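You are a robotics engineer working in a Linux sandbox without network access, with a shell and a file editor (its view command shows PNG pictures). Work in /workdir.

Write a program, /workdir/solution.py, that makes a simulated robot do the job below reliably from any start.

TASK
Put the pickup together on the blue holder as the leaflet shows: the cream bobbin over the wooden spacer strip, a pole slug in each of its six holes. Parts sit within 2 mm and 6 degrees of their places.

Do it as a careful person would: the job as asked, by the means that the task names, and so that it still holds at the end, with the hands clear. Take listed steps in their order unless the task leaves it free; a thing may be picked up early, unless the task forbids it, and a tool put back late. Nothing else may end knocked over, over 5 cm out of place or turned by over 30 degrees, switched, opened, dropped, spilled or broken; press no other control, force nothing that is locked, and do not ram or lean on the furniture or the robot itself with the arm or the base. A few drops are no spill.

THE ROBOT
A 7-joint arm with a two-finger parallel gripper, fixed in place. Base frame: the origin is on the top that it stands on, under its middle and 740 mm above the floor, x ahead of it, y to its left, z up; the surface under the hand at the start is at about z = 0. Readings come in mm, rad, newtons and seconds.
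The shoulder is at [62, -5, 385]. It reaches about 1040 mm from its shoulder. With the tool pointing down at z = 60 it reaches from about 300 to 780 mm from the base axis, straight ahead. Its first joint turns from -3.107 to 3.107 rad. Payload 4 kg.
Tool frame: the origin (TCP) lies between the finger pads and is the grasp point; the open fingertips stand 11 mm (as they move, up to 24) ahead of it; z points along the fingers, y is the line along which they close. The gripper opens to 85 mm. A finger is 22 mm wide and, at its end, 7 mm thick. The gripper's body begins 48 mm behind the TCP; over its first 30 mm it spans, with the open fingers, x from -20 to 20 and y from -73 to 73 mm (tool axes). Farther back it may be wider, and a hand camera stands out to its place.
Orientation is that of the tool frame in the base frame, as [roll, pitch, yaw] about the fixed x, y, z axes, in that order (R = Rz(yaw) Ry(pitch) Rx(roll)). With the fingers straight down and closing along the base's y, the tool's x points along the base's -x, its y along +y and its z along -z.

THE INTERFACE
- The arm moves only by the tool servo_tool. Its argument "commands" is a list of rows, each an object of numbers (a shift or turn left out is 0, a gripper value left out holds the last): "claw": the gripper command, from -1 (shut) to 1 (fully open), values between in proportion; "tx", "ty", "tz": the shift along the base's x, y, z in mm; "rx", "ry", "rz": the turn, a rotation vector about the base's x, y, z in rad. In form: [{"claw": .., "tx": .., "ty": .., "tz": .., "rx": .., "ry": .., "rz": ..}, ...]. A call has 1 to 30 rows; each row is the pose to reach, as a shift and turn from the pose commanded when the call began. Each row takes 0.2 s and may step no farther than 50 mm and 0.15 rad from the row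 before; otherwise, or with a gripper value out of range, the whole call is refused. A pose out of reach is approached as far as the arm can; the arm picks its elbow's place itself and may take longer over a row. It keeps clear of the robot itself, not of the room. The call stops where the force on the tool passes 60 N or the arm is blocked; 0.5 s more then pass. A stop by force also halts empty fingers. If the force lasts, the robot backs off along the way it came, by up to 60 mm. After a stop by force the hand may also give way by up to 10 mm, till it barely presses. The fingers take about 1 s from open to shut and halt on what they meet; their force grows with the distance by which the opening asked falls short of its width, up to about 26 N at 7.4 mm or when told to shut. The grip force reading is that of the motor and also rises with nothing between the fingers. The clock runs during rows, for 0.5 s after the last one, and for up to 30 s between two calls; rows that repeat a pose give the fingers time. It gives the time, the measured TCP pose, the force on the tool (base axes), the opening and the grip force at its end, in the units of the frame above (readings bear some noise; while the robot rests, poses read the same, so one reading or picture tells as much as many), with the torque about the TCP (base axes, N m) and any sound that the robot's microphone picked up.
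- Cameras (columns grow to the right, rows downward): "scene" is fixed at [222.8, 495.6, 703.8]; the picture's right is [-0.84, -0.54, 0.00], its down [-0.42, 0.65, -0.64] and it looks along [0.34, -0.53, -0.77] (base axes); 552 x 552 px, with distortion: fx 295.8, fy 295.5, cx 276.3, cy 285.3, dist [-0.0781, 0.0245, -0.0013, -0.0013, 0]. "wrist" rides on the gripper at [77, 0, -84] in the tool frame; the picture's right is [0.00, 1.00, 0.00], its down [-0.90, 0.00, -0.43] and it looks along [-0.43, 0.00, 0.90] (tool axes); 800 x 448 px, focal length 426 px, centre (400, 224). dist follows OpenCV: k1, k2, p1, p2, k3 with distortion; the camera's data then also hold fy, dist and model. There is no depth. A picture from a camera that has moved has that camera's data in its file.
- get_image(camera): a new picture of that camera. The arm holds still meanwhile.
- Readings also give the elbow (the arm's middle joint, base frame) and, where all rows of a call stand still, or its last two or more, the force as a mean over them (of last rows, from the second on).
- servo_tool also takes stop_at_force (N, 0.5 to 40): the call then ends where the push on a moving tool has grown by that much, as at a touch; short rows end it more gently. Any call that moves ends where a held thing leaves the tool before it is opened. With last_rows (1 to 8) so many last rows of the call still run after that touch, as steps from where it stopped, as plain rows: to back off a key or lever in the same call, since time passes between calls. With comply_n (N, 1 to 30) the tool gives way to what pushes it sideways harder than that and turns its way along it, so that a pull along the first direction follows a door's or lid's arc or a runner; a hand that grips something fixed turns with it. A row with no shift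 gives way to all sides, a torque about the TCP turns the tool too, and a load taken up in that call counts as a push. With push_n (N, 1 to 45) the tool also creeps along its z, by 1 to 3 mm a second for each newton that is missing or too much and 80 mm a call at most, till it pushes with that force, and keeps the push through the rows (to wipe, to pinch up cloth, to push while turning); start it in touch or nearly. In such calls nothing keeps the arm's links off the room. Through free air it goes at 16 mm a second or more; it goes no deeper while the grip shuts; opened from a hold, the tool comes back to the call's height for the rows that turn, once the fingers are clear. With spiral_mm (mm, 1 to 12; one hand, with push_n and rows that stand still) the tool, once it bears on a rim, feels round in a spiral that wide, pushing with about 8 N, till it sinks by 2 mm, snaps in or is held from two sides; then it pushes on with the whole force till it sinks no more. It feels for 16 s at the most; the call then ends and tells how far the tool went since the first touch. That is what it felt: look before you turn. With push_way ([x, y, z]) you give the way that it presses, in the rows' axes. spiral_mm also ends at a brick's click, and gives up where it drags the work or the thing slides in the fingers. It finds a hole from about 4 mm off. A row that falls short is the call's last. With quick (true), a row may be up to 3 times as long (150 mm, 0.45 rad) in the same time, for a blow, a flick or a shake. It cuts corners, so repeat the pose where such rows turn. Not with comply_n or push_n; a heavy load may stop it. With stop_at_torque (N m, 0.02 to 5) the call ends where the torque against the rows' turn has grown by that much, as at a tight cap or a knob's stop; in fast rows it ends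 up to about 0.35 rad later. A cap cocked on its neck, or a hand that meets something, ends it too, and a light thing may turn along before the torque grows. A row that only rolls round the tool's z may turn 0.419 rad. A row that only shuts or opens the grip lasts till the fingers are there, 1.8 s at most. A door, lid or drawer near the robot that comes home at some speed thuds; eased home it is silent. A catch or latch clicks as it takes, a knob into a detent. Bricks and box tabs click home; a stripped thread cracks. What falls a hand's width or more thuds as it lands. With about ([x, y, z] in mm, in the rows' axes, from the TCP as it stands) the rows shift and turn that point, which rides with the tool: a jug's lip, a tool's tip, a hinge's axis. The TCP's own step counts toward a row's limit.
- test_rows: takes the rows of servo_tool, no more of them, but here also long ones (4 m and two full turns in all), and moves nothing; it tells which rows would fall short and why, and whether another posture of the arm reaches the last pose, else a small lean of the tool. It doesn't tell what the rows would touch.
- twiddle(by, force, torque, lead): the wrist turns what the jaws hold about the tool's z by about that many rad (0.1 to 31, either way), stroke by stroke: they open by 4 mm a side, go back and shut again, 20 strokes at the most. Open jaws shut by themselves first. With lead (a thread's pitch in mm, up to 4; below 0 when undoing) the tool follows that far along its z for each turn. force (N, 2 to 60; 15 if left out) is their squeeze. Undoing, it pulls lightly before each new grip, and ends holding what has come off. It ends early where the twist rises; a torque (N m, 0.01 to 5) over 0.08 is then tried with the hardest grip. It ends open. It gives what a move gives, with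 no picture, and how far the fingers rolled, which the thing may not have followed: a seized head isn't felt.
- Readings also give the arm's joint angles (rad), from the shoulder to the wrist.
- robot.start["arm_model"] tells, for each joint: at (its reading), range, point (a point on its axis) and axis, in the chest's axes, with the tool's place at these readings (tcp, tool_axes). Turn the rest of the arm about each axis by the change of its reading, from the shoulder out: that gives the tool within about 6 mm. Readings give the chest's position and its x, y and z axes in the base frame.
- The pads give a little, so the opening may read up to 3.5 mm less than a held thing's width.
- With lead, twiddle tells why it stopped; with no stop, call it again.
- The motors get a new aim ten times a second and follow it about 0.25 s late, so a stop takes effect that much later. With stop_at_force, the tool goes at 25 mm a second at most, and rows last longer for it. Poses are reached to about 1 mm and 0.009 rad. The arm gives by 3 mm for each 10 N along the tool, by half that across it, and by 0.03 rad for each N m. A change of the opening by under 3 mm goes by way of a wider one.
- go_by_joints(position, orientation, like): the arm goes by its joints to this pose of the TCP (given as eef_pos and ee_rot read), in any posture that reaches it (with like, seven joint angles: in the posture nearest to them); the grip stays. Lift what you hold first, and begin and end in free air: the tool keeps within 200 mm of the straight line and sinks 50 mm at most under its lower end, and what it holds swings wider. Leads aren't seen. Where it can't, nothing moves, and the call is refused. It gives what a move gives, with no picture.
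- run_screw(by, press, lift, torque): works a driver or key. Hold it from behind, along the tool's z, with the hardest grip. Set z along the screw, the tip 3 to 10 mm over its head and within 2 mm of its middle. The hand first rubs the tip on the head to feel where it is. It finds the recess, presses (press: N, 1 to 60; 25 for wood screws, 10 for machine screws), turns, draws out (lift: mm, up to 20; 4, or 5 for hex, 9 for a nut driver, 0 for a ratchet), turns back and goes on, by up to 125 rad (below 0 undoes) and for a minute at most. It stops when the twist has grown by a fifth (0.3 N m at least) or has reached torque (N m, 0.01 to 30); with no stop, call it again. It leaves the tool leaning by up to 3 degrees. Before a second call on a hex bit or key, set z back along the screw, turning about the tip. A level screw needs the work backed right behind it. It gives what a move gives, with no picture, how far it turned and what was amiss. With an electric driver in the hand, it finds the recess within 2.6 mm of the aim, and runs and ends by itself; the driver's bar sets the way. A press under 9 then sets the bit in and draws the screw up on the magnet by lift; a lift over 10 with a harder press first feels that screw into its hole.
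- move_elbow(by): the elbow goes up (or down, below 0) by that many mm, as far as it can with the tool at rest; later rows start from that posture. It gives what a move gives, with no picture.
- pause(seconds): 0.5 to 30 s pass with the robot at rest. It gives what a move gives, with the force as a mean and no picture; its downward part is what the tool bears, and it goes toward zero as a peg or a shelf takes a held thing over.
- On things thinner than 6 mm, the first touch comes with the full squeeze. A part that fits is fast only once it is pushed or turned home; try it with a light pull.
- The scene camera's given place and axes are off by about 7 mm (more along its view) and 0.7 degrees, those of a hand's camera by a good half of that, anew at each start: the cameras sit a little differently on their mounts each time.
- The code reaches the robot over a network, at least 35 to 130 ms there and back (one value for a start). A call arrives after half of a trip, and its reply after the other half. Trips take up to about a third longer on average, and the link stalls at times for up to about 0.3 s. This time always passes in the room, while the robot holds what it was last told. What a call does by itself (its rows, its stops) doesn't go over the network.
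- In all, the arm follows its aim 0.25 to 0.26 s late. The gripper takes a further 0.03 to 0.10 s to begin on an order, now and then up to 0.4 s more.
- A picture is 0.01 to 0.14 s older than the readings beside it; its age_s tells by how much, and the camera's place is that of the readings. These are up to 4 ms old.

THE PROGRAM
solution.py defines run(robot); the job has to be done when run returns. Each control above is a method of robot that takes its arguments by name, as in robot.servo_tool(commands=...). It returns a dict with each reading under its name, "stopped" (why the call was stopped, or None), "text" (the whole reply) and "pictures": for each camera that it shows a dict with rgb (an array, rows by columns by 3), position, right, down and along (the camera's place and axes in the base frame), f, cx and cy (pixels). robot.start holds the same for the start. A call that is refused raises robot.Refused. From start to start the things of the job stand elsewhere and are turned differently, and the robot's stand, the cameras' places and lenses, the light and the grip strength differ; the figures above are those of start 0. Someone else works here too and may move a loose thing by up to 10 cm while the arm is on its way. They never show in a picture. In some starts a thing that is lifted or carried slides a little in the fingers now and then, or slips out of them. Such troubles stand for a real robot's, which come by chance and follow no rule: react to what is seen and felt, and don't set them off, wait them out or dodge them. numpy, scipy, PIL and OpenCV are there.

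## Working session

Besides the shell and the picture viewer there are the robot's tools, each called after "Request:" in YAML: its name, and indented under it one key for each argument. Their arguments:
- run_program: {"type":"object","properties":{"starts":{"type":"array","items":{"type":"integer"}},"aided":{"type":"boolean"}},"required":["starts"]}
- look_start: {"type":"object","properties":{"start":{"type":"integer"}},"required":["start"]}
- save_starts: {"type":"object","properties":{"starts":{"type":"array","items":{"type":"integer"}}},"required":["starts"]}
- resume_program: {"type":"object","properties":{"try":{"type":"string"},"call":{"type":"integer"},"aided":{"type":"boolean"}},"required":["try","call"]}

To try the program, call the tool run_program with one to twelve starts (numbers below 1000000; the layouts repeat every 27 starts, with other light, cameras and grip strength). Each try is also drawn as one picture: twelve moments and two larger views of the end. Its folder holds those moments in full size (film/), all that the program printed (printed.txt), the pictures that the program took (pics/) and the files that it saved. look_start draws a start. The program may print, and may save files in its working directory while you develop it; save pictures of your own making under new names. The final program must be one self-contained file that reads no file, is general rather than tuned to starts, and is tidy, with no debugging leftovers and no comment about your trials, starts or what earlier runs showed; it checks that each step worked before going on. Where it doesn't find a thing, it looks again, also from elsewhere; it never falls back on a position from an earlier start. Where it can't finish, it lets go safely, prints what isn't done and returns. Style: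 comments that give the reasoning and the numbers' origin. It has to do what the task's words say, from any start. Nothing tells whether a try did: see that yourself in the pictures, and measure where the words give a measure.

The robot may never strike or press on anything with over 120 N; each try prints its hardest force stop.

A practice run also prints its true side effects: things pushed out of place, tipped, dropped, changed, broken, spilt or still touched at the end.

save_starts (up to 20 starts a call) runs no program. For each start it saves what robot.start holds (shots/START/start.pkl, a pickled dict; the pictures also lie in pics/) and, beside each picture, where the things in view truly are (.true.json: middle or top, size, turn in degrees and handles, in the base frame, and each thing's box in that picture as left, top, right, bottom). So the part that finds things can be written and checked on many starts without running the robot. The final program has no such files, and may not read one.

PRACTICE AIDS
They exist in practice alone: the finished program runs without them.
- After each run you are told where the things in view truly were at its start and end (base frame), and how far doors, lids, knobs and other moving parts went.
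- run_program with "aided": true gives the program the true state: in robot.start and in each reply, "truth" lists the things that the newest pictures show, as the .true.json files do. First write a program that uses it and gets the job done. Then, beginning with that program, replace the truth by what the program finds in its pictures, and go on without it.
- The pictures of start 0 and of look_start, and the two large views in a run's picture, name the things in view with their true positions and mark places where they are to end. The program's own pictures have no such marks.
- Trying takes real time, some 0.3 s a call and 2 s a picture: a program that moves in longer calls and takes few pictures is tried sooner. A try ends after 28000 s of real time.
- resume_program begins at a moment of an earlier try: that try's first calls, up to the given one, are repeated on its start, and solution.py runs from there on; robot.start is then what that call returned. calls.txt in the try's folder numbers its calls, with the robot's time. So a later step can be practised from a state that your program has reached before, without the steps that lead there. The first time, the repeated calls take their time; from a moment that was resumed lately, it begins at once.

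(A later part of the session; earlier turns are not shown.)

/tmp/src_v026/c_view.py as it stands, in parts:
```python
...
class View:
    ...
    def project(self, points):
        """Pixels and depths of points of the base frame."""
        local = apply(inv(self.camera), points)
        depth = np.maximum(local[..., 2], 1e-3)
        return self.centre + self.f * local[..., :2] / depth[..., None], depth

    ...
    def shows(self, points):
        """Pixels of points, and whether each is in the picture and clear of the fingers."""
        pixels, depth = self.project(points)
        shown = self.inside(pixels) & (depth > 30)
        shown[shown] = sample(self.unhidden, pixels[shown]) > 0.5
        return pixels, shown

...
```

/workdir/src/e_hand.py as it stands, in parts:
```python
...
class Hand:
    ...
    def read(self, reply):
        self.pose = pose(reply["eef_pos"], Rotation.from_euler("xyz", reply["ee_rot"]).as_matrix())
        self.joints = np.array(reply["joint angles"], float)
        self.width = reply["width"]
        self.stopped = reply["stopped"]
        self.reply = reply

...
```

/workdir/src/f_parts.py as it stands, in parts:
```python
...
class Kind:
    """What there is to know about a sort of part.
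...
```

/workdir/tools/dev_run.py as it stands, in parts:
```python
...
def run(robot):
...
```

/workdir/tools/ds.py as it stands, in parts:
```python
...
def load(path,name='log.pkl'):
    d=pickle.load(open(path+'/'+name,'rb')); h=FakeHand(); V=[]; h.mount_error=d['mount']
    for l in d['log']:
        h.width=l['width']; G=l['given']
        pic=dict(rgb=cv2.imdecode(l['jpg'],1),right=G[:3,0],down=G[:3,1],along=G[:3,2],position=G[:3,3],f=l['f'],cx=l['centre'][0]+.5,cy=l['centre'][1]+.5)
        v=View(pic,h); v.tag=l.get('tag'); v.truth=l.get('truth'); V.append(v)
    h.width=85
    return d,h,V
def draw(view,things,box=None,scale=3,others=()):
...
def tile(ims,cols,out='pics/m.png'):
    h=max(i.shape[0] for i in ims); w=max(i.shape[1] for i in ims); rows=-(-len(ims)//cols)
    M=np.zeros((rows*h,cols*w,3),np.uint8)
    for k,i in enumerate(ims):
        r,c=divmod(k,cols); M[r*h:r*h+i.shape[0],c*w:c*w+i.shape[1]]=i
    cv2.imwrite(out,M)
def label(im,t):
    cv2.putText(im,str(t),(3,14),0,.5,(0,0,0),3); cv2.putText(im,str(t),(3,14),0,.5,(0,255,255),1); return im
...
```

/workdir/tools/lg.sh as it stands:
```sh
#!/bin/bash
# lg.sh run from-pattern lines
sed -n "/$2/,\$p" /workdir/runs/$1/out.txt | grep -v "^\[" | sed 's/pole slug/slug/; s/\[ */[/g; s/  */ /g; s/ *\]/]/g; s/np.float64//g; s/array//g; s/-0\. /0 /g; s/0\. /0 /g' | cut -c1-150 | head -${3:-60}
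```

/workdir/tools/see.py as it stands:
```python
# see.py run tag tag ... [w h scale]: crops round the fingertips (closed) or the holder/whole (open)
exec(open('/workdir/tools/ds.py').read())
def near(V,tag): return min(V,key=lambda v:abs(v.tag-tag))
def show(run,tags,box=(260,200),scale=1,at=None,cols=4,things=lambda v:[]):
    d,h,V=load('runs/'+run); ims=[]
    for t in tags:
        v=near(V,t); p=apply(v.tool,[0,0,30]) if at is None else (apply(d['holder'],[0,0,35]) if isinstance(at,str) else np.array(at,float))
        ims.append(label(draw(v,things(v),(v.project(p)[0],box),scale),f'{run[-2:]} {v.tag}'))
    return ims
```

Request:
run_program:
  starts: [1,3,4,5,8,9,15,19,22]
  aided: true

```text
start 1: the program ran to its end; ended at 1037 s after 798 calls; force stops 0; side effects: none; picture: runs/027_start1/film.png
truly, at the start (base frame, mm): pickup baseplate middle [636.0, 495.0, 11.0], turned -3.0 degrees; bar magnet middle [484.0, 480.0, 11.0], turned -60.0 degrees; spacer strip middle [610.0, 331.0, 19.0], turned 180.0 degrees; black bobbin middle [513.0, 327.0, 15.0], turned -160.0 degrees; cream bobbin middle [492.0, 248.0, 13.0], turned 172.0 degrees; pole slug middle [668.0, 322.0, 16.0], turned -110.0 degrees; pole slug middle [497.0, 288.0, 7.0], turned 68.0 degrees; pole slug middle [590.0, 299.0, 7.0], turned -129.0 degrees; switch tip middle [510.0, -20.0, 23.0], turned -180.0 degrees; thumbwheel middle [510.0, 20.0, 25.0], turned 180.0 degrees; thumbwheel middle [510.0, 60.0, 25.0], turned 180.0 degrees; thumbwheel block middle [510.0, 20.0, 15.0], turned -180.0 degrees; dome knob middle [583.0, -26.0, 9.0], turned -180.0 degrees; dome knob middle [583.0, 32.0, 9.0], turned -180.0 degrees; pick tin middle [405.0, 96.0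, 9.0], turned 178.0 degrees; dome knob middle [583.0, 90.0, 9.0], turned -180.0 degrees
truly, at the end (base frame, mm): pickup baseplate middle [469.0, 394.0, 36.0], turned 180.0 degrees; black bobbin middle [469.0, 405.0, 45.0], turned 180.0 degrees; cream bobbin middle [470.0, 385.0, 44.0], turned -180.0 degrees; pole slug middle [474.0, 385.0, 45.0], turned 15.0 degrees; pole slug middle [445.0, 385.0, 45.0], turned -70.0 degrees; pole slug middle [454.0, 385.0, 45.0], turned 72.0 degrees; pole slug middle [464.0, 385.0, 45.0], turned 12.0 degrees; knob box middle [405.0, 250.0, 11.0], turned 176.0 degrees; pickup holder middle [470.0, 395.0, 20.0], turned 180.0 degrees; pickup parts board middle [470.0, 395.0, 9.0], turned 180.0 degrees; string box middle [405.0, 172.0, 9.0], turned -177.0 degrees; green mailer left inner wall middle [296.0, 175.0, 2.0], turned to -0.0 degrees (shut 90.0, open 0.0); green mailer left front ear middle [217.0, 256.0, 2.0], turned to -0.0 degrees (shut 90.0, open 0.0); green mailer left wall top middle [263.0, 175.0, 2.0], turned to -0.0 degrees (shut 90.0, open 0.0); pick tin middle [405.0, 96.0, 9.0], turned 178.0 degrees; green mailer left outer wall middle [229.0, 175.0, 2.0], turned to -0.0 degrees (shut 90.0, open 0.0)
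truly, parts that move: green mailer left inner wall turns from 90 (shut) to 0 (open) degrees: -0 at the start, -0 to -0 on the way, -0 at the end; green mailer left front ear turns from 90 (shut) to 0 (open) degrees: -0 at the start, -0 to -0 on the way, -0 at the end; green mailer left wall top turns from 90 (shut) to 0 (open) degrees: -0 at the start, -0 to -0 on the way, -0 at the end; green mailer left outer wall turns from 90 (shut) to 0 (open) degrees: -0 at the start, -0 to -0 on the way, -0 at the end; green mailer left back ear turns from 90 (shut) to 0 (open) degrees: 0 at the start, 0 to 0 on the way, 0 at the end; green mailer front wall turns from 90 (shut) to 0 (open) degrees: 0 at the start, 0 to 0 on the way, 0 at the end; green mailer back wall turns from 90 (shut) to 0 (open) degrees: -0 at the start, -0 to -0 on the way, -0 at the end; green mailer right front ear turns from 90 (shut) to 0 (open) degrees: -0 at the start, -0 to -0 on the way, -0 at the end
baseplate: the fingers didn't get it
magnet: the fingers didn't get it
magnet: the fingers met something beside it
magnet: the fingers met something beside it
DONE 1472 cpu 162

start 3: the program ran to its end; ended at 572 s after 498 calls; force stops 0; side effects: none; picture: runs/027_start3/film.png
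truly, at the start (base frame, mm): pickup baseplate middle [636.0, 444.0, 20.0], turned -76.0 degrees; bar magnet middle [618.0, 240.0, 2.0], turned 9.0 degrees; spacer strip middle [660.0, 331.0, 19.0], turned -180.0 degrees; black bobbin middle [342.0, 318.0, 15.0], turned 35.0 degrees; cream bobbin middle [601.0, 283.0, 6.0], turned -175.0 degrees; pole slug middle [500.0, 300.0, 7.0], turned 141.0 degrees; pole slug middle [581.0, 339.0, 16.0], turned 30.0 degrees; thumbwheel middle [560.0, 20.0, 25.0], turned 180.0 degrees; switch tip middle [560.0, -20.0, 23.0], turned 180.0 degrees; thumbwheel middle [560.0, 60.0, 25.0], turned 180.0 degrees; thumbwheel block middle [560.0, 20.0, 15.0], turned 180.0 degrees; pick tin middle [455.0, 96.0, 9.0], turned 178.0 degrees; dome knob middle [633.0, -26.0, 9.0], turned -180.0 degrees; dome knob middle [633.0, 32.0, 9.0], turned -180.0 degrees; string box middle [455.0, 172.0, 9.0], turned -177.0 degrees; dome knob middle [633.0, 90.0, 9.0], turned -180.0 degrees
truly, at the end (base frame, mm): pickup baseplate middle [520.0, 394.0, 36.0], turned 180.0 degrees; black bobbin middle [520.0, 404.0, 45.0], turned 0.0 degrees; cream bobbin middle [519.0, 384.0, 44.0], turned 180.0 degrees; pole slug middle [494.0, 384.0, 45.0], turned 137.0 degrees; pole slug middle [504.0, 384.0, 45.0], turned -15.0 degrees; pole slug middle [525.0, 384.0, 45.0], turned 44.0 degrees; pole slug middle [535.0, 384.0, 45.0], turned 105.0 degrees; pole slug middle [515.0, 384.0, 45.0], turned -136.0 degrees; knob box middle [455.0, 250.0, 11.0], turned 176.0 degrees; pickup holder middle [520.0, 395.0, 20.0], turned 180.0 degrees; pickup parts board middle [520.0, 395.0, 9.0], turned 180.0 degrees; string box middle [455.0, 172.0, 9.0], turned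 -177.0 degrees; green mailer left inner wall middle [346.0, 175.0, 2.0], turned to -0.0 degrees (shut 90.0, open 0.0); green mailer left front ear middle [267.0, 256.0, 2.0], turned to -0.0 degrees (shut 90.0, open 0.0); green mailer left wall top middle [313.0, 175.0, 2.0], turned to -0.0 degrees (shut 90.0, open 0.0); pick tin middle [455.0, 96.0, 9.0], turned 178.0 degrees
truly, parts that move: green mailer left inner wall turns from 90 (shut) to 0 (open) degrees: -0 at the start, -0 to -0 on the way, -0 at the end; green mailer left front ear turns from 90 (shut) to 0 (open) degrees: -0 at the start, -0 to -0 on the way, -0 at the end; green mailer left wall top turns from 90 (shut) to 0 (open) degrees: -0 at the start, -0 to -0 on the way, -0 at the end; green mailer left outer wall turns from 90 (shut) to 0 (open) degrees: -0 at the start, -0 to -0 on the way, -0 at the end; green mailer left back ear turns from 90 (shut) to 0 (open) degrees: 0 at the start, 0 to 0 on the way, 0 at the end; green mailer front wall turns from 90 (shut) to 0 (open) degrees: 0 at the start, 0 to 0 on the way, 0 at the end; green mailer back wall turns from 90 (shut) to 0 (open) degrees: -0 at the start, -0 to -0 on the way, -0 at the end; green mailer right front ear turns from 90 (shut) to 0 (open) degrees: -0 at the start, -0 to -0 on the way, -0 at the end
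baseplate: the fingers didn't get it
baseplate: stopped in row 2: the held thing left the tool; the commanded pose is now the measured one
DONE 863 cpu 55

start 4: the program ran to its end; ended at 473 s after 323 calls; force stops 0; side effects: none; picture: runs/027_start4/film.png
truly, at the start (base frame, mm): pickup baseplate middle [484.0, -71.0, 11.0], turned 140.0 degrees; bar magnet middle [579.0, -61.0, 16.0], turned -34.0 degrees; spacer strip middle [524.0, -56.0, 19.0], turned 135.0 degrees; black bobbin middle [203.0, 111.0, 8.0], turned -132.0 degrees; cream bobbin middle [619.0, -11.0, 15.0], turned -152.0 degrees; pole slug middle [327.0, 326.0, 7.0], turned -22.0 degrees; pole slug middle [619.0, 97.0, 7.0], turned 42.0 degrees; pole slug middle [332.0, 90.0, 2.0], turned 138.0 degrees; pole slug middle [577.0, 26.0, 16.0], turned -167.0 degrees; pole slug middle [506.0, 162.0, 16.0], turned 80.0 degrees; pole slug middle [475.0, 247.0, 7.0], turned -134.0 degrees; pickup holder middle [470.0, 89.0, 20.0], turned 135.0 degrees; pickup parts board middle [470.0, 89.0, 9.0], turned 135.0 degrees; green mailer left front ear middle [150.0, 193.0, 2.0], turned to -0.0 degrees (shut 90.0, open 0.0); green mailer front wall middle [78.0, 286.0, 2.0], turned to 0.0 degrees (shut 90.0, open 0.0)
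truly, at the end (base frame, mm): pickup baseplate middle [349.0, 130.0, 28.0], turned 135.0 degrees; bar magnet middle [579.0, -61.0, 16.0], turned -34.0 degrees; spacer strip middle [524.0, -56.0, 19.0], turned 135.0 degrees; black bobbin middle [203.0, 111.0, 8.0], turned -132.0 degrees; cream bobbin middle [619.0, -11.0, 15.0], turned -152.0 degrees; pole slug middle [577.0, 26.0, 16.0], turned -167.0 degrees; pole slug middle [506.0, 162.0, 16.0], turned 80.0 degrees; leaflet middle [797.0, -227.0, 133.0], turned 138.0 degrees; pickup holder middle [470.0, 89.0, 20.0], turned 135.0 degrees; pickup parts board middle [470.0, 89.0, 9.0], turned 135.0 degrees; saddle bridge middle [405.0, -136.0, 7.0], turned 138.0 degrees; tailpiece middle [361.0, -92.0, 7.0], turned 132.0 degrees; knob box middle [322.0, 32.0, 11.0], turned 131.0 degrees; guitar body middle [524.0, -386.0, 32.0], turned 135.0 degrees; dome knob middle [335.0, -207.0, 9.0], turned 135.0 degrees
truly, parts that move: green mailer left front ear turns from 90 (shut) to 0 (open) degrees: -0 at the start, -0 to -0 on the way, -0 at the end; green mailer front wall turns from 90 (shut) to 0 (open) degrees: 0 at the start, 0 to 0 on the way, 0 at the end; green mailer left inner wall turns from 90 (shut) to 0 (open) degrees: 0 at the start, 0 to 0 on the way, 0 at the end; green mailer left wall top turns from 90 (shut) to 0 (open) degrees: -0 at the start, -0 to -0 on the way, -0 at the end; green mailer left outer wall turns from 90 (shut) to 0 (open) degrees: -0 at the start, -0 to -0 on the way, -0 at the end; green mailer left back ear turns from 90 (shut) to 0 (open) degrees: 0 at the start, 0 to 0 on the way, 0 at the end; green mailer back wall turns from 90 (shut) to 0 (open) degrees: -0 at the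 start, -0 to -0 on the way, -0 at the end; green mailer right front ear turns from 90 (shut) to 0 (open) degrees: -0 at the start, -0 to -0 on the way, -0 at the end
baseplate: it wasn't found
baseplate: it wasn't found
Traceback (most recent call last):
  File "solution.py", line 2263, in run
    job.build(); print('DONE',round(time.time()-t),'cpu',round(time.process_time()))
    ~~~~~~~~~^^
  File "solution.py", line 2211, in build
    plate = self.fit_in(BASEPLATE, holder, pose([0, 0, HOLDER_TOP]))
  File "solution.py", line 2186, in fit_in
    raise Setback(f"the {kind.name} couldn't be put in")
<run_path>.Setback: the baseplate couldn't be put in

start 5: the program ran to its end; ended at 569 s after 505 calls; force stops 0; side effects: none; picture: runs/027_start5/film.png
truly, at the start (base frame, mm): pickup baseplate middle [503.0, 480.0, 20.0], turned 16.0 degrees; bar magnet middle [666.0, 386.0, 11.0], turned -174.0 degrees; spacer strip middle [610.0, 331.0, 19.0], turned -180.0 degrees; black bobbin middle [262.0, 308.0, 15.0], turned 5.0 degrees; cream bobbin middle [554.0, 260.0, 6.0], turned 155.0 degrees; pole slug middle [433.0, 477.0, 16.0], turned 175.0 degrees; pole slug middle [692.0, 305.0, 7.0], turned -105.0 degrees; knob box middle [405.0, 250.0, 11.0], turned 176.0 degrees; pickup holder middle [470.0, 395.0, 20.0], turned -180.0 degrees; string box middle [405.0, 172.0, 9.0], turned -177.0 degrees; pickup parts board middle [470.0, 395.0, 9.0], turned -180.0 degrees; green mailer left inner wall middle [296.0, 175.0, 2.0], turned to -0.0 degrees (shut 90.0, open 0.0); green mailer left front ear middle [217.0, 256.0, 2.0], turned to -0.0 degrees (shut 90.0, open 0.0); green mailer left wall top middle [263.0, 175.0, 2.0], turned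 to -0.0 degrees (shut 90.0, open 0.0); tailpiece middle [526.0, 204.0, 7.0], turned 174.0 degrees; green mailer left outer wall middle [229.0, 175.0, 2.0], turned to -0.0 degrees (shut 90.0, open 0.0)
truly, at the end (base frame, mm): pickup baseplate middle [471.0, 396.0, 36.0], turned 180.0 degrees; black bobbin middle [471.0, 405.0, 45.0], turned 0.0 degrees; cream bobbin middle [471.0, 386.0, 44.0], turned 0.0 degrees; pole slug middle [447.0, 386.0, 45.0], turned 137.0 degrees; pole slug middle [467.0, 386.0, 45.0], turned 139.0 degrees; pole slug middle [476.0, 386.0, 45.0], turned -143.0 degrees; pole slug middle [456.0, 386.0, 45.0], turned -126.0 degrees; pole slug middle [486.0, 386.0, 45.0], turned 173.0 degrees; knob box middle [405.0, 250.0, 11.0], turned 176.0 degrees; pickup holder middle [470.0, 395.0, 20.0], turned 180.0 degrees; pickup parts board middle [470.0, 395.0, 9.0], turned -180.0 degrees; string box middle [405.0, 172.0, 9.0], turned -177.0 degrees; tailpiece middle [526.0, 204.0, 7.0], turned 174.0 degrees; green mailer left inner wall middle [296.0, 175.0, 2.0], turned to -0.0 degrees (shut 90.0, open 0.0); green mailer left front ear middle [217.0, 256.0, 2.0], turned to -0.0 degrees (shut 90.0, open 0.0); green mailer left wall top middle [263.0, 175.0, 2.0], turned to -0.0 degrees (shut 90.0, open 0.0)
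truly, parts that move: green mailer left inner wall turns from 90 (shut) to 0 (open) degrees: -0 at the start, -0 to -0 on the way, -0 at the end; green mailer left front ear turns from 90 (shut) to 0 (open) degrees: -0 at the start, -0 to -0 on the way, -0 at the end; green mailer left wall top turns from 90 (shut) to 0 (open) degrees: -0 at the start, -0 to -0 on the way, -0 at the end; green mailer left outer wall turns from 90 (shut) to 0 (open) degrees: -0 at the start, -0 to -0 on the way, -0 at the end; green mailer left back ear turns from 90 (shut) to 0 (open) degrees: 0 at the start, 0 to 0 on the way, 0 at the end; green mailer front wall turns from 90 (shut) to 0 (open) degrees: 0 at the start, 0 to 0 on the way, 0 at the end; green mailer back wall turns from 90 (shut) to 0 (open) degrees: -0 at the start, -0 to -0 on the way, -0 at the end; green mailer right front ear turns from 90 (shut) to 0 (open) degrees: -0 at the start, -0 to -0 on the way, -0 at the end
DONE 876 cpu 49

start 8: the program ran to its end; ended at 1085 s after 1239 calls; force stops 0; side effects: none; picture: runs/027_start8/film.png
truly, at the start (base frame, mm): pickup baseplate middle [630.0, 507.0, 13.0], turned 169.0 degrees; bar magnet middle [420.0, 464.0, 11.0], turned -159.0 degrees; spacer strip middle [610.0, 331.0, 19.0], turned 180.0 degrees; black bobbin middle [357.0, 323.0, 15.0], turned -146.0 degrees; cream bobbin middle [263.0, 495.0, 10.0], turned 17.0 degrees; pole slug middle [554.0, 316.0, 16.0], turned -31.0 degrees; pole slug middle [500.0, 476.0, 16.0], turned -28.0 degrees; pole slug middle [392.0, 386.0, 16.0], turned 21.0 degrees; pole slug middle [376.0, 507.0, 7.0], turned -34.0 degrees; pickup holder middle [470.0, 395.0, 20.0], turned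 180.0 degrees; knob box middle [405.0, 250.0, 11.0], turned 176.0 degrees; pickup parts board middle [470.0, 395.0, 9.0], turned 180.0 degrees; green mailer left front ear middle [217.0, 256.0, 2.0], turned to -0.0 degrees (shut 90.0, open 0.0); string box middle [405.0, 172.0, 9.0], turned -177.0 degrees; green mailer left inner wall middle [296.0, 175.0, 2.0], turned to -0.0 degrees (shut 90.0, open 0.0); green mailer left wall top middle [263.0, 175.0, 2.0], turned to -0.0 degrees (shut 90.0, open 0.0)
truly, at the end (base frame, mm): pickup baseplate middle [471.0, 396.0, 36.0], turned -180.0 degrees; black bobbin middle [471.0, 405.0, 45.0], turned 180.0 degrees; cream bobbin middle [472.0, 387.0, 44.0], turned 0.0 degrees; pole slug middle [486.0, 387.0, 45.0], turned -68.0 degrees; pole slug middle [466.0, 387.0, 45.0], turned -75.0 degrees; pole slug middle [476.0, 387.0, 45.0], turned -38.0 degrees; pole slug middle [446.0, 387.0, 45.0], turned -165.0 degrees; pole slug middle [456.0, 387.0, 45.0], turned -39.0 degrees; knob box middle [405.0, 250.0, 11.0], turned 176.0 degrees; pickup holder middle [470.0, 395.0, 20.0], turned -180.0 degrees; pickup parts board middle [470.0, 395.0, 9.0], turned -180.0 degrees; string box middle [405.0, 172.0, 9.0], turned -177.0 degrees; green mailer left inner wall middle [296.0, 175.0, 2.0], turned to -0.0 degrees (shut 90.0, open 0.0); green mailer left front ear middle [217.0, 256.0, 2.0], turned to -0.0 degrees (shut 90.0, open 0.0); green mailer left wall top middle [263.0, 175.0, 2.0], turned to -0.0 degrees (shut 90.0, open 0.0); pick tin middle [405.0, 96.0, 9.0], turned 178.0 degrees
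truly, parts that move: green mailer left front ear turns from 90 (shut) to 0 (open) degrees: -0 at the start, -0 to -0 on the way, -0 at the end; green mailer left inner wall turns from 90 (shut) to 0 (open) degrees: -0 at the start, -0 to -0 on the way, -0 at the end; green mailer left wall top turns from 90 (shut) to 0 (open) degrees: -0 at the start, -0 to -0 on the way, -0 at the end; green mailer left outer wall turns from 90 (shut) to 0 (open) degrees: -0 at the start, -0 to -0 on the way, -0 at the end; green mailer left back ear turns from 90 (shut) to 0 (open) degrees: 0 at the start, 0 to 0 on the way, 0 at the end; green mailer front wall turns from 90 (shut) to 0 (open) degrees: 0 at the start, 0 to 0 on the way, 0 at the end; green mailer back wall turns from 90 (shut) to 0 (open) degrees: -0 at the start, -0 to -0 on the way, -0 at the end; green mailer right front ear turns from 90 (shut) to 0 (open) degrees: -0 at the start, -0 to -0 on the way, -0 at the end
baseplate: it didn't go in
pole slug: it didn't go in
pole slug: it didn't go in
pole slug: it didn't go in
DONE 1825 cpu 84

start 9: the program ran to its end; ended at 857 s after 697 calls; force stops 0; side effects: none; picture: runs/027_start9/film.png
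truly, at the start (base frame, mm): pickup baseplate middle [743.0, -120.0, 20.0], turned 135.0 degrees; bar magnet middle [723.0, -213.0, 14.0], turned 115.0 degrees; spacer strip middle [665.0, -197.0, 19.0], turned 135.0 degrees; black bobbin middle [584.0, -203.0, 6.0], turned -43.0 degrees; cream bobbin middle [513.0, 2.0, 15.0], turned 178.0 degrees; pole slug middle [518.0, -164.0, 7.0], turned 16.0 degrees; pole slug middle [403.0, -11.0, 7.0], turned 150.0 degrees; pole slug middle [764.0, -87.0, 16.0], turned 178.0 degrees; thumbwheel middle [403.0, -318.0, 25.0], turned 135.0 degrees; thumbwheel middle [375.0, -346.0, 25.0], turned 135.0 degrees; switch tip middle [347.0, -375.0, 23.0], turned 135.0 degrees; thumbwheel block middle [375.0, -346.0, 15.0], turned 135.0 degrees; pick tin middle [354.0, -218.0, 9.0], turned 133.0 degrees; dome knob middle [435.0, -389.0, 9.0], turned 135.0 degrees; dome knob middle [476.0, -348.0, 9.0], turned 135.0 degrees; dome knob middle [394.0, -430.0, 9.0], turned 135.0 degrees
truly, at the end (base frame, mm): pickup baseplate middle [612.0, -54.0, 36.0], turned 135.0 degrees; black bobbin middle [618.0, -47.0, 45.0], turned -45.0 degrees; cream bobbin middle [605.0, -60.0, 44.0], turned 135.0 degrees; pole slug middle [602.0, -57.0, 45.0], turned 90.0 degrees; pole slug middle [608.0, -64.0, 45.0], turned -1.0 degrees; pole slug middle [616.0, -71.0, 45.0], turned -87.0 degrees; pole slug middle [594.0, -51.0, 45.0], turned 118.0 degrees; pole slug middle [587.0, -43.0, 45.0], turned -168.0 degrees; knob box middle [463.0, -109.0, 11.0], turned 131.0 degrees; pickup holder middle [612.0, -53.0, 20.0], turned 135.0 degrees; pickup parts board middle [612.0, -53.0, 9.0], turned 135.0 degrees; string box middle [408.0, -165.0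, 9.0], turned 138.0 degrees; tailpiece middle [502.0, -233.0, 7.0], turned 132.0 degrees; green mailer left inner wall middle [333.0, -85.0, 2.0], turned to -0.0 degrees (shut 90.0, open 0.0); green mailer left front ear middle [334.0, 27.0, 2.0], turned to -0.0 degrees (shut 90.0, open 0.0); green mailer left wall top middle [310.0, -62.0, 2.0], turned to -0.0 degrees (shut 90.0, open 0.0)
truly, parts that move: green mailer left front ear turns from 90 (shut) to 0 (open) degrees: -0 at the start, -0 to -0 on the way, -0 at the end; green mailer left inner wall turns from 90 (shut) to 0 (open) degrees: -0 at the start, -0 to -0 on the way, -0 at the end; green mailer left wall top turns from 90 (shut) to 0 (open) degrees: -0 at the start, -0 to -0 on the way, -0 at the end; green mailer left outer wall turns from 90 (shut) to 0 (open) degrees: -0 at the start, -0 to -0 on the way, -0 at the end; green mailer left back ear turns from 90 (shut) to 0 (open) degrees: 0 at the start, 0 to 0 on the way, 0 at the end; green mailer front wall turns from 90 (shut) to 0 (open) degrees: 0 at the start, 0 to 0 on the way, 0 at the end; green mailer back wall turns from 90 (shut) to 0 (open) degrees: -0 at the start, -0 to -0 on the way, -0 at the end; green mailer right front ear turns from 90 (shut) to 0 (open) degrees: -0 at the start, -0 to -0 on the way, -0 at the end
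magnet: the fingers didn't get it
magnet: the fingers didn't get it
magnet: the fingers didn't get it
magnet: the fingers met something beside it
magnet: the fingers didn't get it
pole slug: stopped in row 7: the held thing left the tool; the commanded pose is now the measured one
pole slug: the fingers met something beside it
DONE 1191 cpu 73

start 15: the program ran to its end; ended at 432 s after 341 calls; force stops 0; side effects: none; picture: runs/027_start15/film.png
truly, at the start (base frame, mm): pickup baseplate middle [593.0, 418.0, 20.0], turned -126.0 degrees; bar magnet middle [519.0, 490.0, 6.0], turned -2.0 degrees; spacer strip middle [610.0, 331.0, 19.0], turned 180.0 degrees; black bobbin middle [309.0, 313.0, 15.0], turned -160.0 degrees; cream bobbin middle [506.0, 300.0, 14.0], turned -35.0 degrees; pole slug middle [189.0, 409.0, 7.0], turned 120.0 degrees; pole slug middle [272.0, 430.0, 16.0], turned 95.0 degrees; pole slug middle [416.0, 292.0, 7.0], turned -163.0 degrees; pole slug middle [243.0, 519.0, 7.0], turned 43.0 degrees; green mailer right front ear middle [-17.0, 256.0, 2.0], turned to -0.0 degrees (shut 90.0, open 0.0); green mailer front wall middle [100.0, 257.0, 2.0], turned to 0.0 degrees (shut 90.0, open 0.0); green mailer left front ear middle [217.0, 256.0, 2.0], turned to -0.0 degrees (shut 90.0, open 0.0); green mailer right outer wall middle [-29.0, 175.0, 2.0], turned to -0.0 degrees (shut 90.0, open 0.0); green mailer middle [100.0, 175.0, 2.0], turned 180.0 degrees; green mailer right wall top middle [-63.0, 175.0, 2.0], turned to -0.0 degrees (shut 90.0, open 0.0); green mailer right inner wall middle [-96.0, 175.0, 2.0], turned to -0.0 degrees (shut 90.0, open 0.0)
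truly, at the end (base frame, mm): pickup baseplate middle [470.0, 396.0, 36.0], turned 180.0 degrees; bar magnet middle [519.0, 490.0, 6.0], turned -2.0 degrees; spacer strip middle [470.0, 386.0, 37.0], turned 180.0 degrees; black bobbin middle [309.0, 313.0, 15.0], turned -160.0 degrees; cream bobbin middle [506.0, 300.0, 14.0], turned -35.0 degrees; pole slug middle [628.0, 506.0, 7.0], turned -131.0 degrees; pole slug middle [568.0, 515.0, 7.0], turned 25.0 degrees; leaflet middle [944.0, 398.0, 133.0], turned -176.0 degrees; pickup holder middle [470.0, 395.0, 20.0], turned 180.0 degrees; pickup parts board middle [470.0, 395.0, 9.0], turned 180.0 degrees; saddle bridge middle [583.0, 190.0, 7.0], turned -177.0 degrees; tailpiece middle [520.0, 190.0, 7.0], turned 177.0 degrees; knob box middle [405.0, 250.0, 11.0], turned 176.0 degrees; guitar body middle [843.0, 97.0, 32.0], turned -180.0 degrees; dome knob middle [583.0, 90.0, 9.0], turned -180.0 degrees; string box middle [405.0, 172.0, 9.0], turned -177.0 degrees
truly, parts that move: green mailer right front ear turns from 90 (shut) to 0 (open) degrees: -0 at the start, -0 to -0 on the way, -0 at the end; green mailer front wall turns from 90 (shut) to 0 (open) degrees: 0 at the start, 0 to 0 on the way, 0 at the end; green mailer left front ear turns from 90 (shut) to 0 (open) degrees: -0 at the start, -0 to -0 on the way, -0 at the end; green mailer right outer wall turns from 90 (shut) to 0 (open) degrees: -0 at the start, -0 to -0 on the way, -0 at the end; green mailer right wall top turns from 90 (shut) to 0 (open) degrees: -0 at the start, -0 to -0 on the way, -0 at the end; green mailer right inner wall turns from 90 (shut) to 0 (open) degrees: -0 at the start, -0 to -0 on the way, -0 at the end; green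 mailer left inner wall turns from 90 (shut) to 0 (open) degrees: -0 at the start, -0 to -0 on the way, -0 at the end; green mailer left wall top turns from 90 (shut) to 0 (open) degrees: -0 at the start, -0 to -0 on the way, -0 at the end
magnet: it wasn't found
magnet: it wasn't found
Traceback (most recent call last):
  File "solution.py", line 2263, in run
    job.build(); print('DONE',round(time.time()-t),'cpu',round(time.process_time()))
    ~~~~~~~~~^^
  File "solution.py", line 2214, in build
    self.fit_in(MAGNET, plate, pose([0, slot, PLATE_TOP]))
    ~~~~~~~~~~~^^^^^^^^^^^^^^^^^^^^^^^^^^^^^^^^^^^^^^^^^^^
  File "solution.py", line 2186, in fit_in
    raise Setback(f"the {kind.name} couldn't be put in")
<run_path>.Setback: the magnet couldn't be put in

start 19: the program ran to its end; ended at 1313 s after 1500 calls; force stops 0; side effects: none; picture: runs/027_start19/film.png
truly, at the start (base frame, mm): pickup baseplate middle [625.0, 413.0, 20.0], turned -35.0 degrees; bar magnet middle [671.0, 302.0, 10.0], turned 109.0 degrees; spacer strip middle [610.0, 331.0, 19.0], turned -180.0 degrees; black bobbin middle [290.0, 268.0, 6.0], turned 166.0 degrees; cream bobbin middle [493.0, 211.0, 9.0], turned 77.0 degrees; pole slug middle [662.0, 475.0, 16.0], turned -82.0 degrees; pole slug middle [534.0, 521.0, 7.0], turned -21.0 degrees; pole slug middle [462.0, 220.0, 7.0], turned 125.0 degrees; knob box middle [405.0, 250.0, 11.0], turned 176.0 degrees; tailpiece middle [509.0, 156.0, 7.0], turned 161.0 degrees; string box middle [405.0, 172.0, 9.0], turned -177.0 degrees; saddle bridge middle [583.0, 190.0, 7.0], turned -177.0 degrees; pickup holder middle [470.0, 395.0, 20.0], turned -180.0 degrees; pickup parts board middle [470.0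, 395.0, 9.0], turned -180.0 degrees; thumbwheel middle [510.0, 60.0, 25.0], turned 180.0 degrees; pick tin middle [405.0, 96.0, 9.0], turned 178.0 degrees
truly, at the end (base frame, mm): pickup baseplate middle [471.0, 396.0, 36.0], turned -180.0 degrees; black bobbin middle [471.0, 405.0, 45.0], turned -180.0 degrees; cream bobbin middle [471.0, 386.0, 45.0], turned 0.0 degrees; pole slug middle [230.0, 466.0, 7.0], turned 85.0 degrees; pole slug middle [191.0, 413.0, 7.0], turned 55.0 degrees; green mailer left front ear middle [217.0, 256.0, 2.0], turned to -0.0 degrees (shut 90.0, open 0.0); green mailer front wall middle [100.0, 257.0, 2.0], turned to 0.0 degrees (shut 90.0, open 0.0); green mailer left outer wall middle [229.0, 175.0, 2.0], turned to -0.0 degrees (shut 90.0, open 0.0); green mailer left wall top middle [263.0, 175.0, 2.0], turned to -0.0 degrees (shut 90.0, open 0.0); green mailer middle [100.0, 175.0, 2.0], turned 180.0 degrees; green mailer right front ear middle [-17.0, 256.0, 2.0], turned to -0.0 degrees (shut 90.0, open 0.0); green mailer left inner wall middle [296.0, 175.0, 2.0], turned to -0.0 degrees (shut 90.0, open 0.0); knob box middle [405.0, 250.0, 11.0], turned 176.0 degrees; pickup parts board middle [470.0, 395.0, 9.0], turned -180.0 degrees; pickup holder middle [470.0, 395.0, 20.0], turned -180.0 degrees; green mailer left back ear middle [217.0, 94.0, 2.0], turned to 0.0 degrees (shut 90.0, open 0.0)
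truly, parts that move: green mailer left front ear turns from 90 (shut) to 0 (open) degrees: -0 at the start, -0 to -0 on the way, -0 at the end; green mailer left inner wall turns from 90 (shut) to 0 (open) degrees: -0 at the start, -0 to -0 on the way, -0 at the end; green mailer left wall top turns from 90 (shut) to 0 (open) degrees: -0 at the start, -0 to -0 on the way, -0 at the end; green mailer left outer wall turns from 90 (shut) to 0 (open) degrees: -0 at the start, -0 to -0 on the way, -0 at the end; green mailer left back ear turns from 90 (shut) to 0 (open) degrees: 0 at the start, 0 to 0 on the way, 0 at the end; green mailer front wall turns from 90 (shut) to 0 (open) degrees: 0 at the start, 0 to 0 on the way, 0 at the end; green mailer back wall turns from 90 (shut) to 0 (open) degrees: -0 at the start, -0 to -0 on the way, -0 at the end; green mailer right front ear turns from 90 (shut) to 0 (open) degrees: -0 at the start, -0 to -0 on the way, -0 at the end
magnet: it isn't under the fingers
pole slug: the fingers didn't get it
pole slug: the fingers didn't get it
pole slug: the fingers didn't get it
pole slug: it didn't go in
pole slug: it didn't go in
pole slug: it didn't go in
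pole slug: it didn't go in
pole slug: it didn't go in
pole slug: it didn't go in
pole slug: it didn't go in
pole slug: it didn't go in
pole slug: it didn't go in
pole slug: it didn't go in
Traceback (most recent call last):
  File "solution.py", line 2263, in run
    job.build(); print('DONE',round(time.time()-t),'cpu',round(time.process_time()))
    ~~~~~~~~~^^
  File "solution.py", line 2218, in build
    self.fit_in(SLUG, cream, pose([x, 0, 0]))
    ~~~~~~~~~~~^^^^^^^^^^^^^^^^^^^^^^^^^^^^^^
  File "solution.py", line 2186, in fit_in
    raise Setback(f"the {kind.name} couldn't be put in")
<run_path>.Setback: the pole slug couldn't be put in

start 22: the program ran to its end; ended at 590 s after 545 calls; force stops 0; side effects: none; picture: runs/027_start22/film.png
truly, at the start (base frame, mm): pickup baseplate middle [606.0, 453.0, 20.0], turned -124.0 degrees; bar magnet middle [699.0, 308.0, 2.0], turned -101.0 degrees; spacer strip middle [610.0, 331.0, 19.0], turned 180.0 degrees; black bobbin middle [301.0, 291.0, 12.0], turned -105.0 degrees; cream bobbin middle [490.0, 309.0, 15.0], turned 179.0 degrees; pole slug middle [602.0, 279.0, 7.0], turned 151.0 degrees; pole slug middle [381.0, 506.0, 7.0], turned 9.0 degrees; pole slug middle [539.0, 266.0, 7.0], turned -43.0 degrees; pole slug middle [470.0, 260.0, 7.0], turned -107.0 degrees; pole slug middle [537.0, 476.0, 16.0], turned 117.0 degrees; pickup holder middle [470.0, 395.0, 20.0], turned 180.0 degrees; pickup parts board middle [470.0, 395.0, 9.0], turned 180.0 degrees; knob box middle [405.0, 250.0, 11.0], turned 176.0 degrees; string box middle [405.0, 172.0, 9.0], turned -177.0 degrees; green mailer left front ear middle [217.0, 256.0, 2.0], turned to -0.0 degrees (shut 90.0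, open 0.0); green mailer left inner wall middle [296.0, 175.0, 2.0], turned to -0.0 degrees (shut 90.0, open 0.0)
truly, at the end (base frame, mm): pickup baseplate middle [470.0, 395.0, 36.0], turned -180.0 degrees; black bobbin middle [471.0, 404.0, 45.0], turned 180.0 degrees; cream bobbin middle [471.0, 385.0, 45.0], turned 180.0 degrees; pole slug middle [456.0, 385.0, 45.0], turned -64.0 degrees; pole slug middle [476.0, 385.0, 45.0], turned 21.0 degrees; pole slug middle [466.0, 385.0, 45.0], turned -74.0 degrees; pole slug middle [446.0, 385.0, 45.0], turned -132.0 degrees; knob box middle [405.0, 250.0, 11.0], turned 176.0 degrees; pickup holder middle [470.0, 395.0, 20.0], turned -180.0 degrees; pickup parts board middle [470.0, 395.0, 9.0], turned -180.0 degrees; string box middle [405.0, 172.0, 9.0], turned -177.0 degrees; tailpiece middle [520.0, 190.0, 7.0], turned 177.0 degrees; green mailer left inner wall middle [296.0, 175.0, 2.0], turned to -0.0 degrees (shut 90.0, open 0.0); green mailer left front ear middle [217.0, 256.0, 2.0], turned to -0.0 degrees (shut 90.0, open 0.0); green mailer left wall top middle [263.0, 175.0, 2.0], turned to -0.0 degrees (shut 90.0, open 0.0); pick tin middle [405.0, 96.0, 9.0], turned 178.0 degrees
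truly, parts that move: green mailer left front ear turns from 90 (shut) to 0 (open) degrees: -0 at the start, -0 to -0 on the way, -0 at the end; green mailer left inner wall turns from 90 (shut) to 0 (open) degrees: -0 at the start, -0 to -0 on the way, -0 at the end; green mailer left wall top turns from 90 (shut) to 0 (open) degrees: -0 at the start, -0 to -0 on the way, -0 at the end; green mailer left outer wall turns from 90 (shut) to 0 (open) degrees: -0 at the start, -0 to -0 on the way, -0 at the end; green mailer left back ear turns from 90 (shut) to 0 (open) degrees: 0 at the start, 0 to 0 on the way, 0 at the end; green mailer front wall turns from 90 (shut) to 0 (open) degrees: 0 at the start, 0 to 0 on the way, 0 at the end; green mailer back wall turns from 90 (shut) to 0 (open) degrees: -0 at the start, -0 to -0 on the way, -0 at the end; green mailer right front ear turns from 90 (shut) to 0 (open) degrees: -0 at the start, -0 to -0 on the way, -0 at the end
magnet: the fingers didn't get it
DONE 903 cpu 56
```

```bash
cd /workdir
tools/lg.sh 027_start4 "== baseplate" 30; echo ------; tools/lg.sh 027_start15 "== magnet" 16; grep "^\[" runs/027_start{4,15}/out.txt | cut -c1-330
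```

```text
== baseplate call 56 t 63
 refit baseplate 0.30>0.34 moved [-0.8 -0.7 -0.5] lean 177.3 T:[0.4 -1.1 3.2] tilt 3
 drag [-6.9 -16.6 0.] True
== baseplate call 70 t 124
 refit baseplate 0.34>0.41 moved [1.3 0.7 0.5] lean 180.0 T:[0.7 -0.1 3.7] tilt 0
 plan cost 17.39 goal 8 w 70.2 open 79.2 tip [0 15.7 10.5] lift 0.0 lean 35
 sighted 0.51 [0.24 0.24 0.17] tool off [12.31 -0.19 -17.27]
 sighted 0.43 [-0.02 0.13 -0.01] tool off [0.83 0.01 -0.8]
 shut 71.0 [-0.2, -0.7, 0.6]
 grip 71.0 for 70.2
 in hand 0.58 [0.02 -0.56 -0.05] [0.1 0 -0.2] | 0.55 [-0.06 -0.32 0.1] [1.4 0.5 -0.1] T:[2.2 -0.2 -3.] tilt 90
 in hand 0.55 [0.1 0.01 -0.09] [0.1 0 0.1] | 0.56 [0.12 0.1 -0.17] [0.6 0 0.] T:[2.4 0.1 -2.2] tilt 90
 put (0, 0) [0.36 0.77 0.99] True lift 0.0 [-0.5, -0.6, 0.1]
== baseplate call 97 t 157
 refit baseplate 0.41>0.13 moved [-0.2 -1.4 0.4] lean 87.3 T:[3.3 2.4 1.4] tilt 90
 search 6 []
 elbow 125 of 302 [0.1 1.1 -1.4 2.4 -1.7 -1.1 1.7]
 search 18 []
 elbow 86 of 302 [0.4 1.2 -1.5 2.4 -2. -1.3 -0.1]
 elbow 160 of 303 [0.2 1. -1.3 2.4 -2. -1. 2.6]
 elbow 119 of 281 [-1.2 1.2 -1.3 1.8 -1.8 -1. 2.8]
 search 28 []
baseplate: it wasn't found
== baseplate call 220 t 319
 elbow 100 of 303 [0 1.2 -1.5 2.4 -1.7 -1.2 1.7]
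 elbow 111 of 303 [-0.2 1.1 -1.5 2.4 -1.7 -1.2 1.7]
 search 18 []
 elbow 93 of 302 [0.4 1.2 -1.5 2.4 -2. -1.2 -0.1]
 elbow -61 of 303 [0.3 1.6 -1.8 2.4 -1.9 -1.7 2.3]
 elbow 126 of 280 [-1.2 1.2 -1.3 1.8 -1.8 -1. 2.8]
------
== magnet call 142 t 202
 search 18 []
 elbow 104 of 204 [0.8 1.2 1.2 1.3 -0.9 1.3 -1.2]
 search 28 []
magnet: it wasn't found
== magnet call 246 t 325
 search 18 []
 search 28 []
magnet: it wasn't found
Traceback (most recent call last):
 File "solution.py", line 2263, in run
 job.build(); print('DONE',round(time.time()-t),'cpu',round(time.process_time()))
 ~~~~~~~~~^^
 File "solution.py", line 2214, in build
 self.fit_in(MAGNET, plate, pose([0, slot, PLATE_TOP]))
 ~~~~~~~~~~~^^^^^^^^^^^^^^^^^^^^^^^^^^^^^^^^^^^^^^^^^^^
runs/027_start4/out.txt:[('baseplate', 0.3), ('black bobbin', 0.72), ('cream bobbin', 0.75), ('spacer strip', 0.7), ('magnet', 0.79), ('pole slug', 0.64), ('pole slug', 0.4), ('pole slug', 0.39), ('pole slug', 0.32), ('pole slug', 0.3)]
runs/027_start15/out.txt:[('baseplate', 0.74), ('black bobbin', 0.73), ('cream bobbin', 0.71), ('spacer strip', 0.83), ('pole slug', 0.73), ('pole slug', 0.66), ('pole slug', 0.61), ('pole slug', 0.43), ('pole slug', 0.41)]
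```

```bash
cd /workdir; tools/lg.sh 027_start19 "== cream" 400 | grep -v "base 0\|in hand\|sighted\|shut" | head -70
```

```text
== cream bobbin call 240 t 286
 refit cream bobbin 0.52>0.37 moved [0 0 0.1] lean 90.0 T:[-0.4 0.1 -0.3] tilt 90
 plan cost 5.35 goal 0.0 w 70.9 open 79.9 tip [0 2.9 3.2] lift 2.4 lean 35
 grip 71.5 for 70.9
 elbow 142 of 270 [-0.3 1.5 -0.9 1.8 -0.3 0.1 -1.1]
 put (0, 0) [-0.1 0.07 12.36] True lift 2.4 [-0.1, 0.1, -0.3]
 put (0, 0) [0.26 -0.03 11.91] True lift 2.4 [-0.7, 0.9, 1.2]
 put (0.7, 0) [0.29 0.51 12.94] True lift 2.4 [0.2, -1.0, 0.7]
 put (-0.7, 0) [0.27 -0.03 11.54] True lift 2.4 [-0.2, -0.6, 0.5]
 put (0, 0.7) [0.3 -0.03 11.99] True lift 2.4 [-0.3, 0.6, 1.6]
 put (0, -0.7) [-0.28 0.1 1.31] False lift 2.4 [0.9, 0.1, -0.4]
== cream bobbin call 320 t 353
 refit cream bobbin 0.37>0.75 moved [0.3 2.7 -0.1] lean 0.0 T:[-0.3 0.2 0.6] tilt 0
 miss [0.49 0.95 -0.1] [0 0 -0.9]
== slug call 329 t 369
 refit slug 0.73>0.61 moved [0.1 -0.2 -0.9] lean 0.0 T:[-0.1 0.3 0.8] tilt 0
 plan cost 1.89 goal 0.0 w 4.8 open 13.8 tip [-5.7 0 4.7] lift 8.5 lean 8
 grip 4.5 for 4.8
 put (0, 0) [0.21 0.14 7.37] False lift 8.5 [0.1, 0.1, 0.9]
== slug call 368 t 432
 refit slug 0.61>0.23 moved [1.1 0.2 3.9] lean 0.0 T:[2.2 -0.1 -4.3] tilt 0
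 miss [2.18 0.36 3.81] [0 0 0.]
 drag [3.2 0.5 0.] True
== slug call 380 t 450
 refit slug 0.23>0.34 moved [0 0.1 0.] lean 0.0 T:[-0.3 -0.6 -4.3] tilt 0
 miss [-0.03 -0.42 3.82] [0 0 -0.]
 drag [-0.1 -1.4 0.] True
== slug call 392 t 466
 refit slug 0.34>0.38 moved [-0.1 -0.4 0.] lean 0.0 T:[-0.1 0.9 -4.3] tilt 0
 miss [0.09 0.61 3.82] [0 0 -0.]
 plan cost 2.30 goal 0.0 w 4.8 open 13.8 tip [-6. 0 8.6] lift 4.1 lean 0
 STOP 409 servo_tool stopped in row 2: the held thing left the tool; the commanded pose is now the measured one [492. 381. 84.]
 grip 0.1 for 4.8
slug: the fingers didn't get it
== slug call 410 t 486
 refit slug 0.38>0.38 moved [0.7 0.1 -0.] lean 0.0 T:[-0.8 0.8 -4.3] tilt 0
 miss [-0.35 0.63 3.83] [0 0 0.]
 plan cost 2.32 goal 0.0 w 4.8 open 13.8 tip [-6. 0 8.6] lift 4.1 lean 0
 STOP 427 servo_tool stopped in row 2: the held thing left the tool; the commanded pose is now the measured one [490 386. 82.]
 grip 0.1 for 4.8
slug: the fingers didn't get it
== slug call 428 t 503
 refit slug 0.38>0.42 moved [-0.3 0 -0.] lean 0.0 T:[-1. 0.1 -4.3] tilt 0
 miss [-0.37 0.28 3.84] [0 0 0.]
 plan cost 2.32 goal 0.0 w 4.8 open 13.8 tip [-6. 0 8.6] lift 4.1 lean 0
 STOP 445 servo_tool stopped in row 2: the held thing left the tool; the commanded pose is now the measured one [497. 380 82.]
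 grip 0.2 for 4.8
slug: the fingers didn't get it
== slug call 446 t 521
 refit slug 0.52>0.62 moved [-0.1 0.1 0.1] lean 0.0 T:[-0.1 -0.4 0.3] tilt 0
 plan cost 1.98 goal 0.0 w 4.8 open 13.8 tip [0 0 4.6] lift 8.1 lean 0
 grip 5.0 for 4.8
 put (0, 0) [0.72 0.18 12.9] True lift 8.1 [0.2, 0.6, 0.5]
 put (0, 0) [0.59 -0.07 12.82] True lift 8.1 [1.2, -0.6, 0.6]
 put (0.7, 0) [0.09 0.75 12.84] True lift 8.1 [0.6, -0.5, 0.7]
 put (-0.7, 0) [0.41 0.75 12.52] True lift 8.1 [0.3, -0.2, 0.3]
 put (0, 0.7) [0.07 -0.39 12.73] True lift 8.1 [-0.7, -0.8, 1.0]
 put (0, -0.7) [0.42 0.77 12.74] True lift 8.1 [0.3, 0.4, 0.6]
 put (1.4, 0) [0.69 0.03 12.72] True lift 8.1 [-1.1, 0.8, 1.4]
 put (-1.4, 0) [0.45 0.03 12.44] True lift 8.1 [0.3, -0.2, 0.8]
slug: it didn't go in
== slug call 551 t 598
 refit slug 0.62>0.57 moved [0.2 0 0.2] lean 0.0 T:[0.8 -0.2 0.3] tilt 0
 plan cost 2.00 goal 0.0 w 4.8 open 13.8 tip [0 0 4.6] lift 8.1 lean 0
 grip 4.8 for 4.8
 put (0, 0) [0.39 0.5 13.17] True lift 8.1 [0.1, 0.1, 0.0]
 put (0, 0) [0.33 0.21 11.91] True lift 8.1 [-0.1, 0.1, 0.4]
 put (0.7, 0) [0.1 0.4 11.63] True lift 8.1 [0.0, -0.1, 0.2]
 put (-0.7, 0) [0.64 0.8 11.5] True lift 8.1 [0.7, -0.3, 0.8]
 put (0, 0.7) [0.07 -0.27 11.51] True lift 8.1 [0.6, 0.2, 1.0]
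```

```bash
cd /workdir; cat > /tmp/a.py <<'E'
exec(open('/workdir/tools/see.py').read())
ims=[]
def crop(run,p,tags,box,s):
    d,h,V=load('runs/'+run); p=np.array(p,float)
    C=[v for v in V if tags[0]<v.tag<=tags[1] and v.width>80 and v.shows(p[None])[1][0]]
    C=sorted(C,key=lambda v:np.linalg.norm(v.eye-p))
    return [label(draw(v,[],(v.project(p)[0],box),s),f'{run[-2:]} {v.tag}') for v in (C+C)[:3]]
ims+=crop('027_start19',(496,386,50),(368,378),(110,80),3)
ims+=crop('027_start4',(484,-71,11),(56,64),(330,240),1)
ims+=crop('027_start15',(519,490,6),(0,190),(165,120),2)
tile(ims,3)
E
python3 /tmp/a.py
```

```text
(no output)
```

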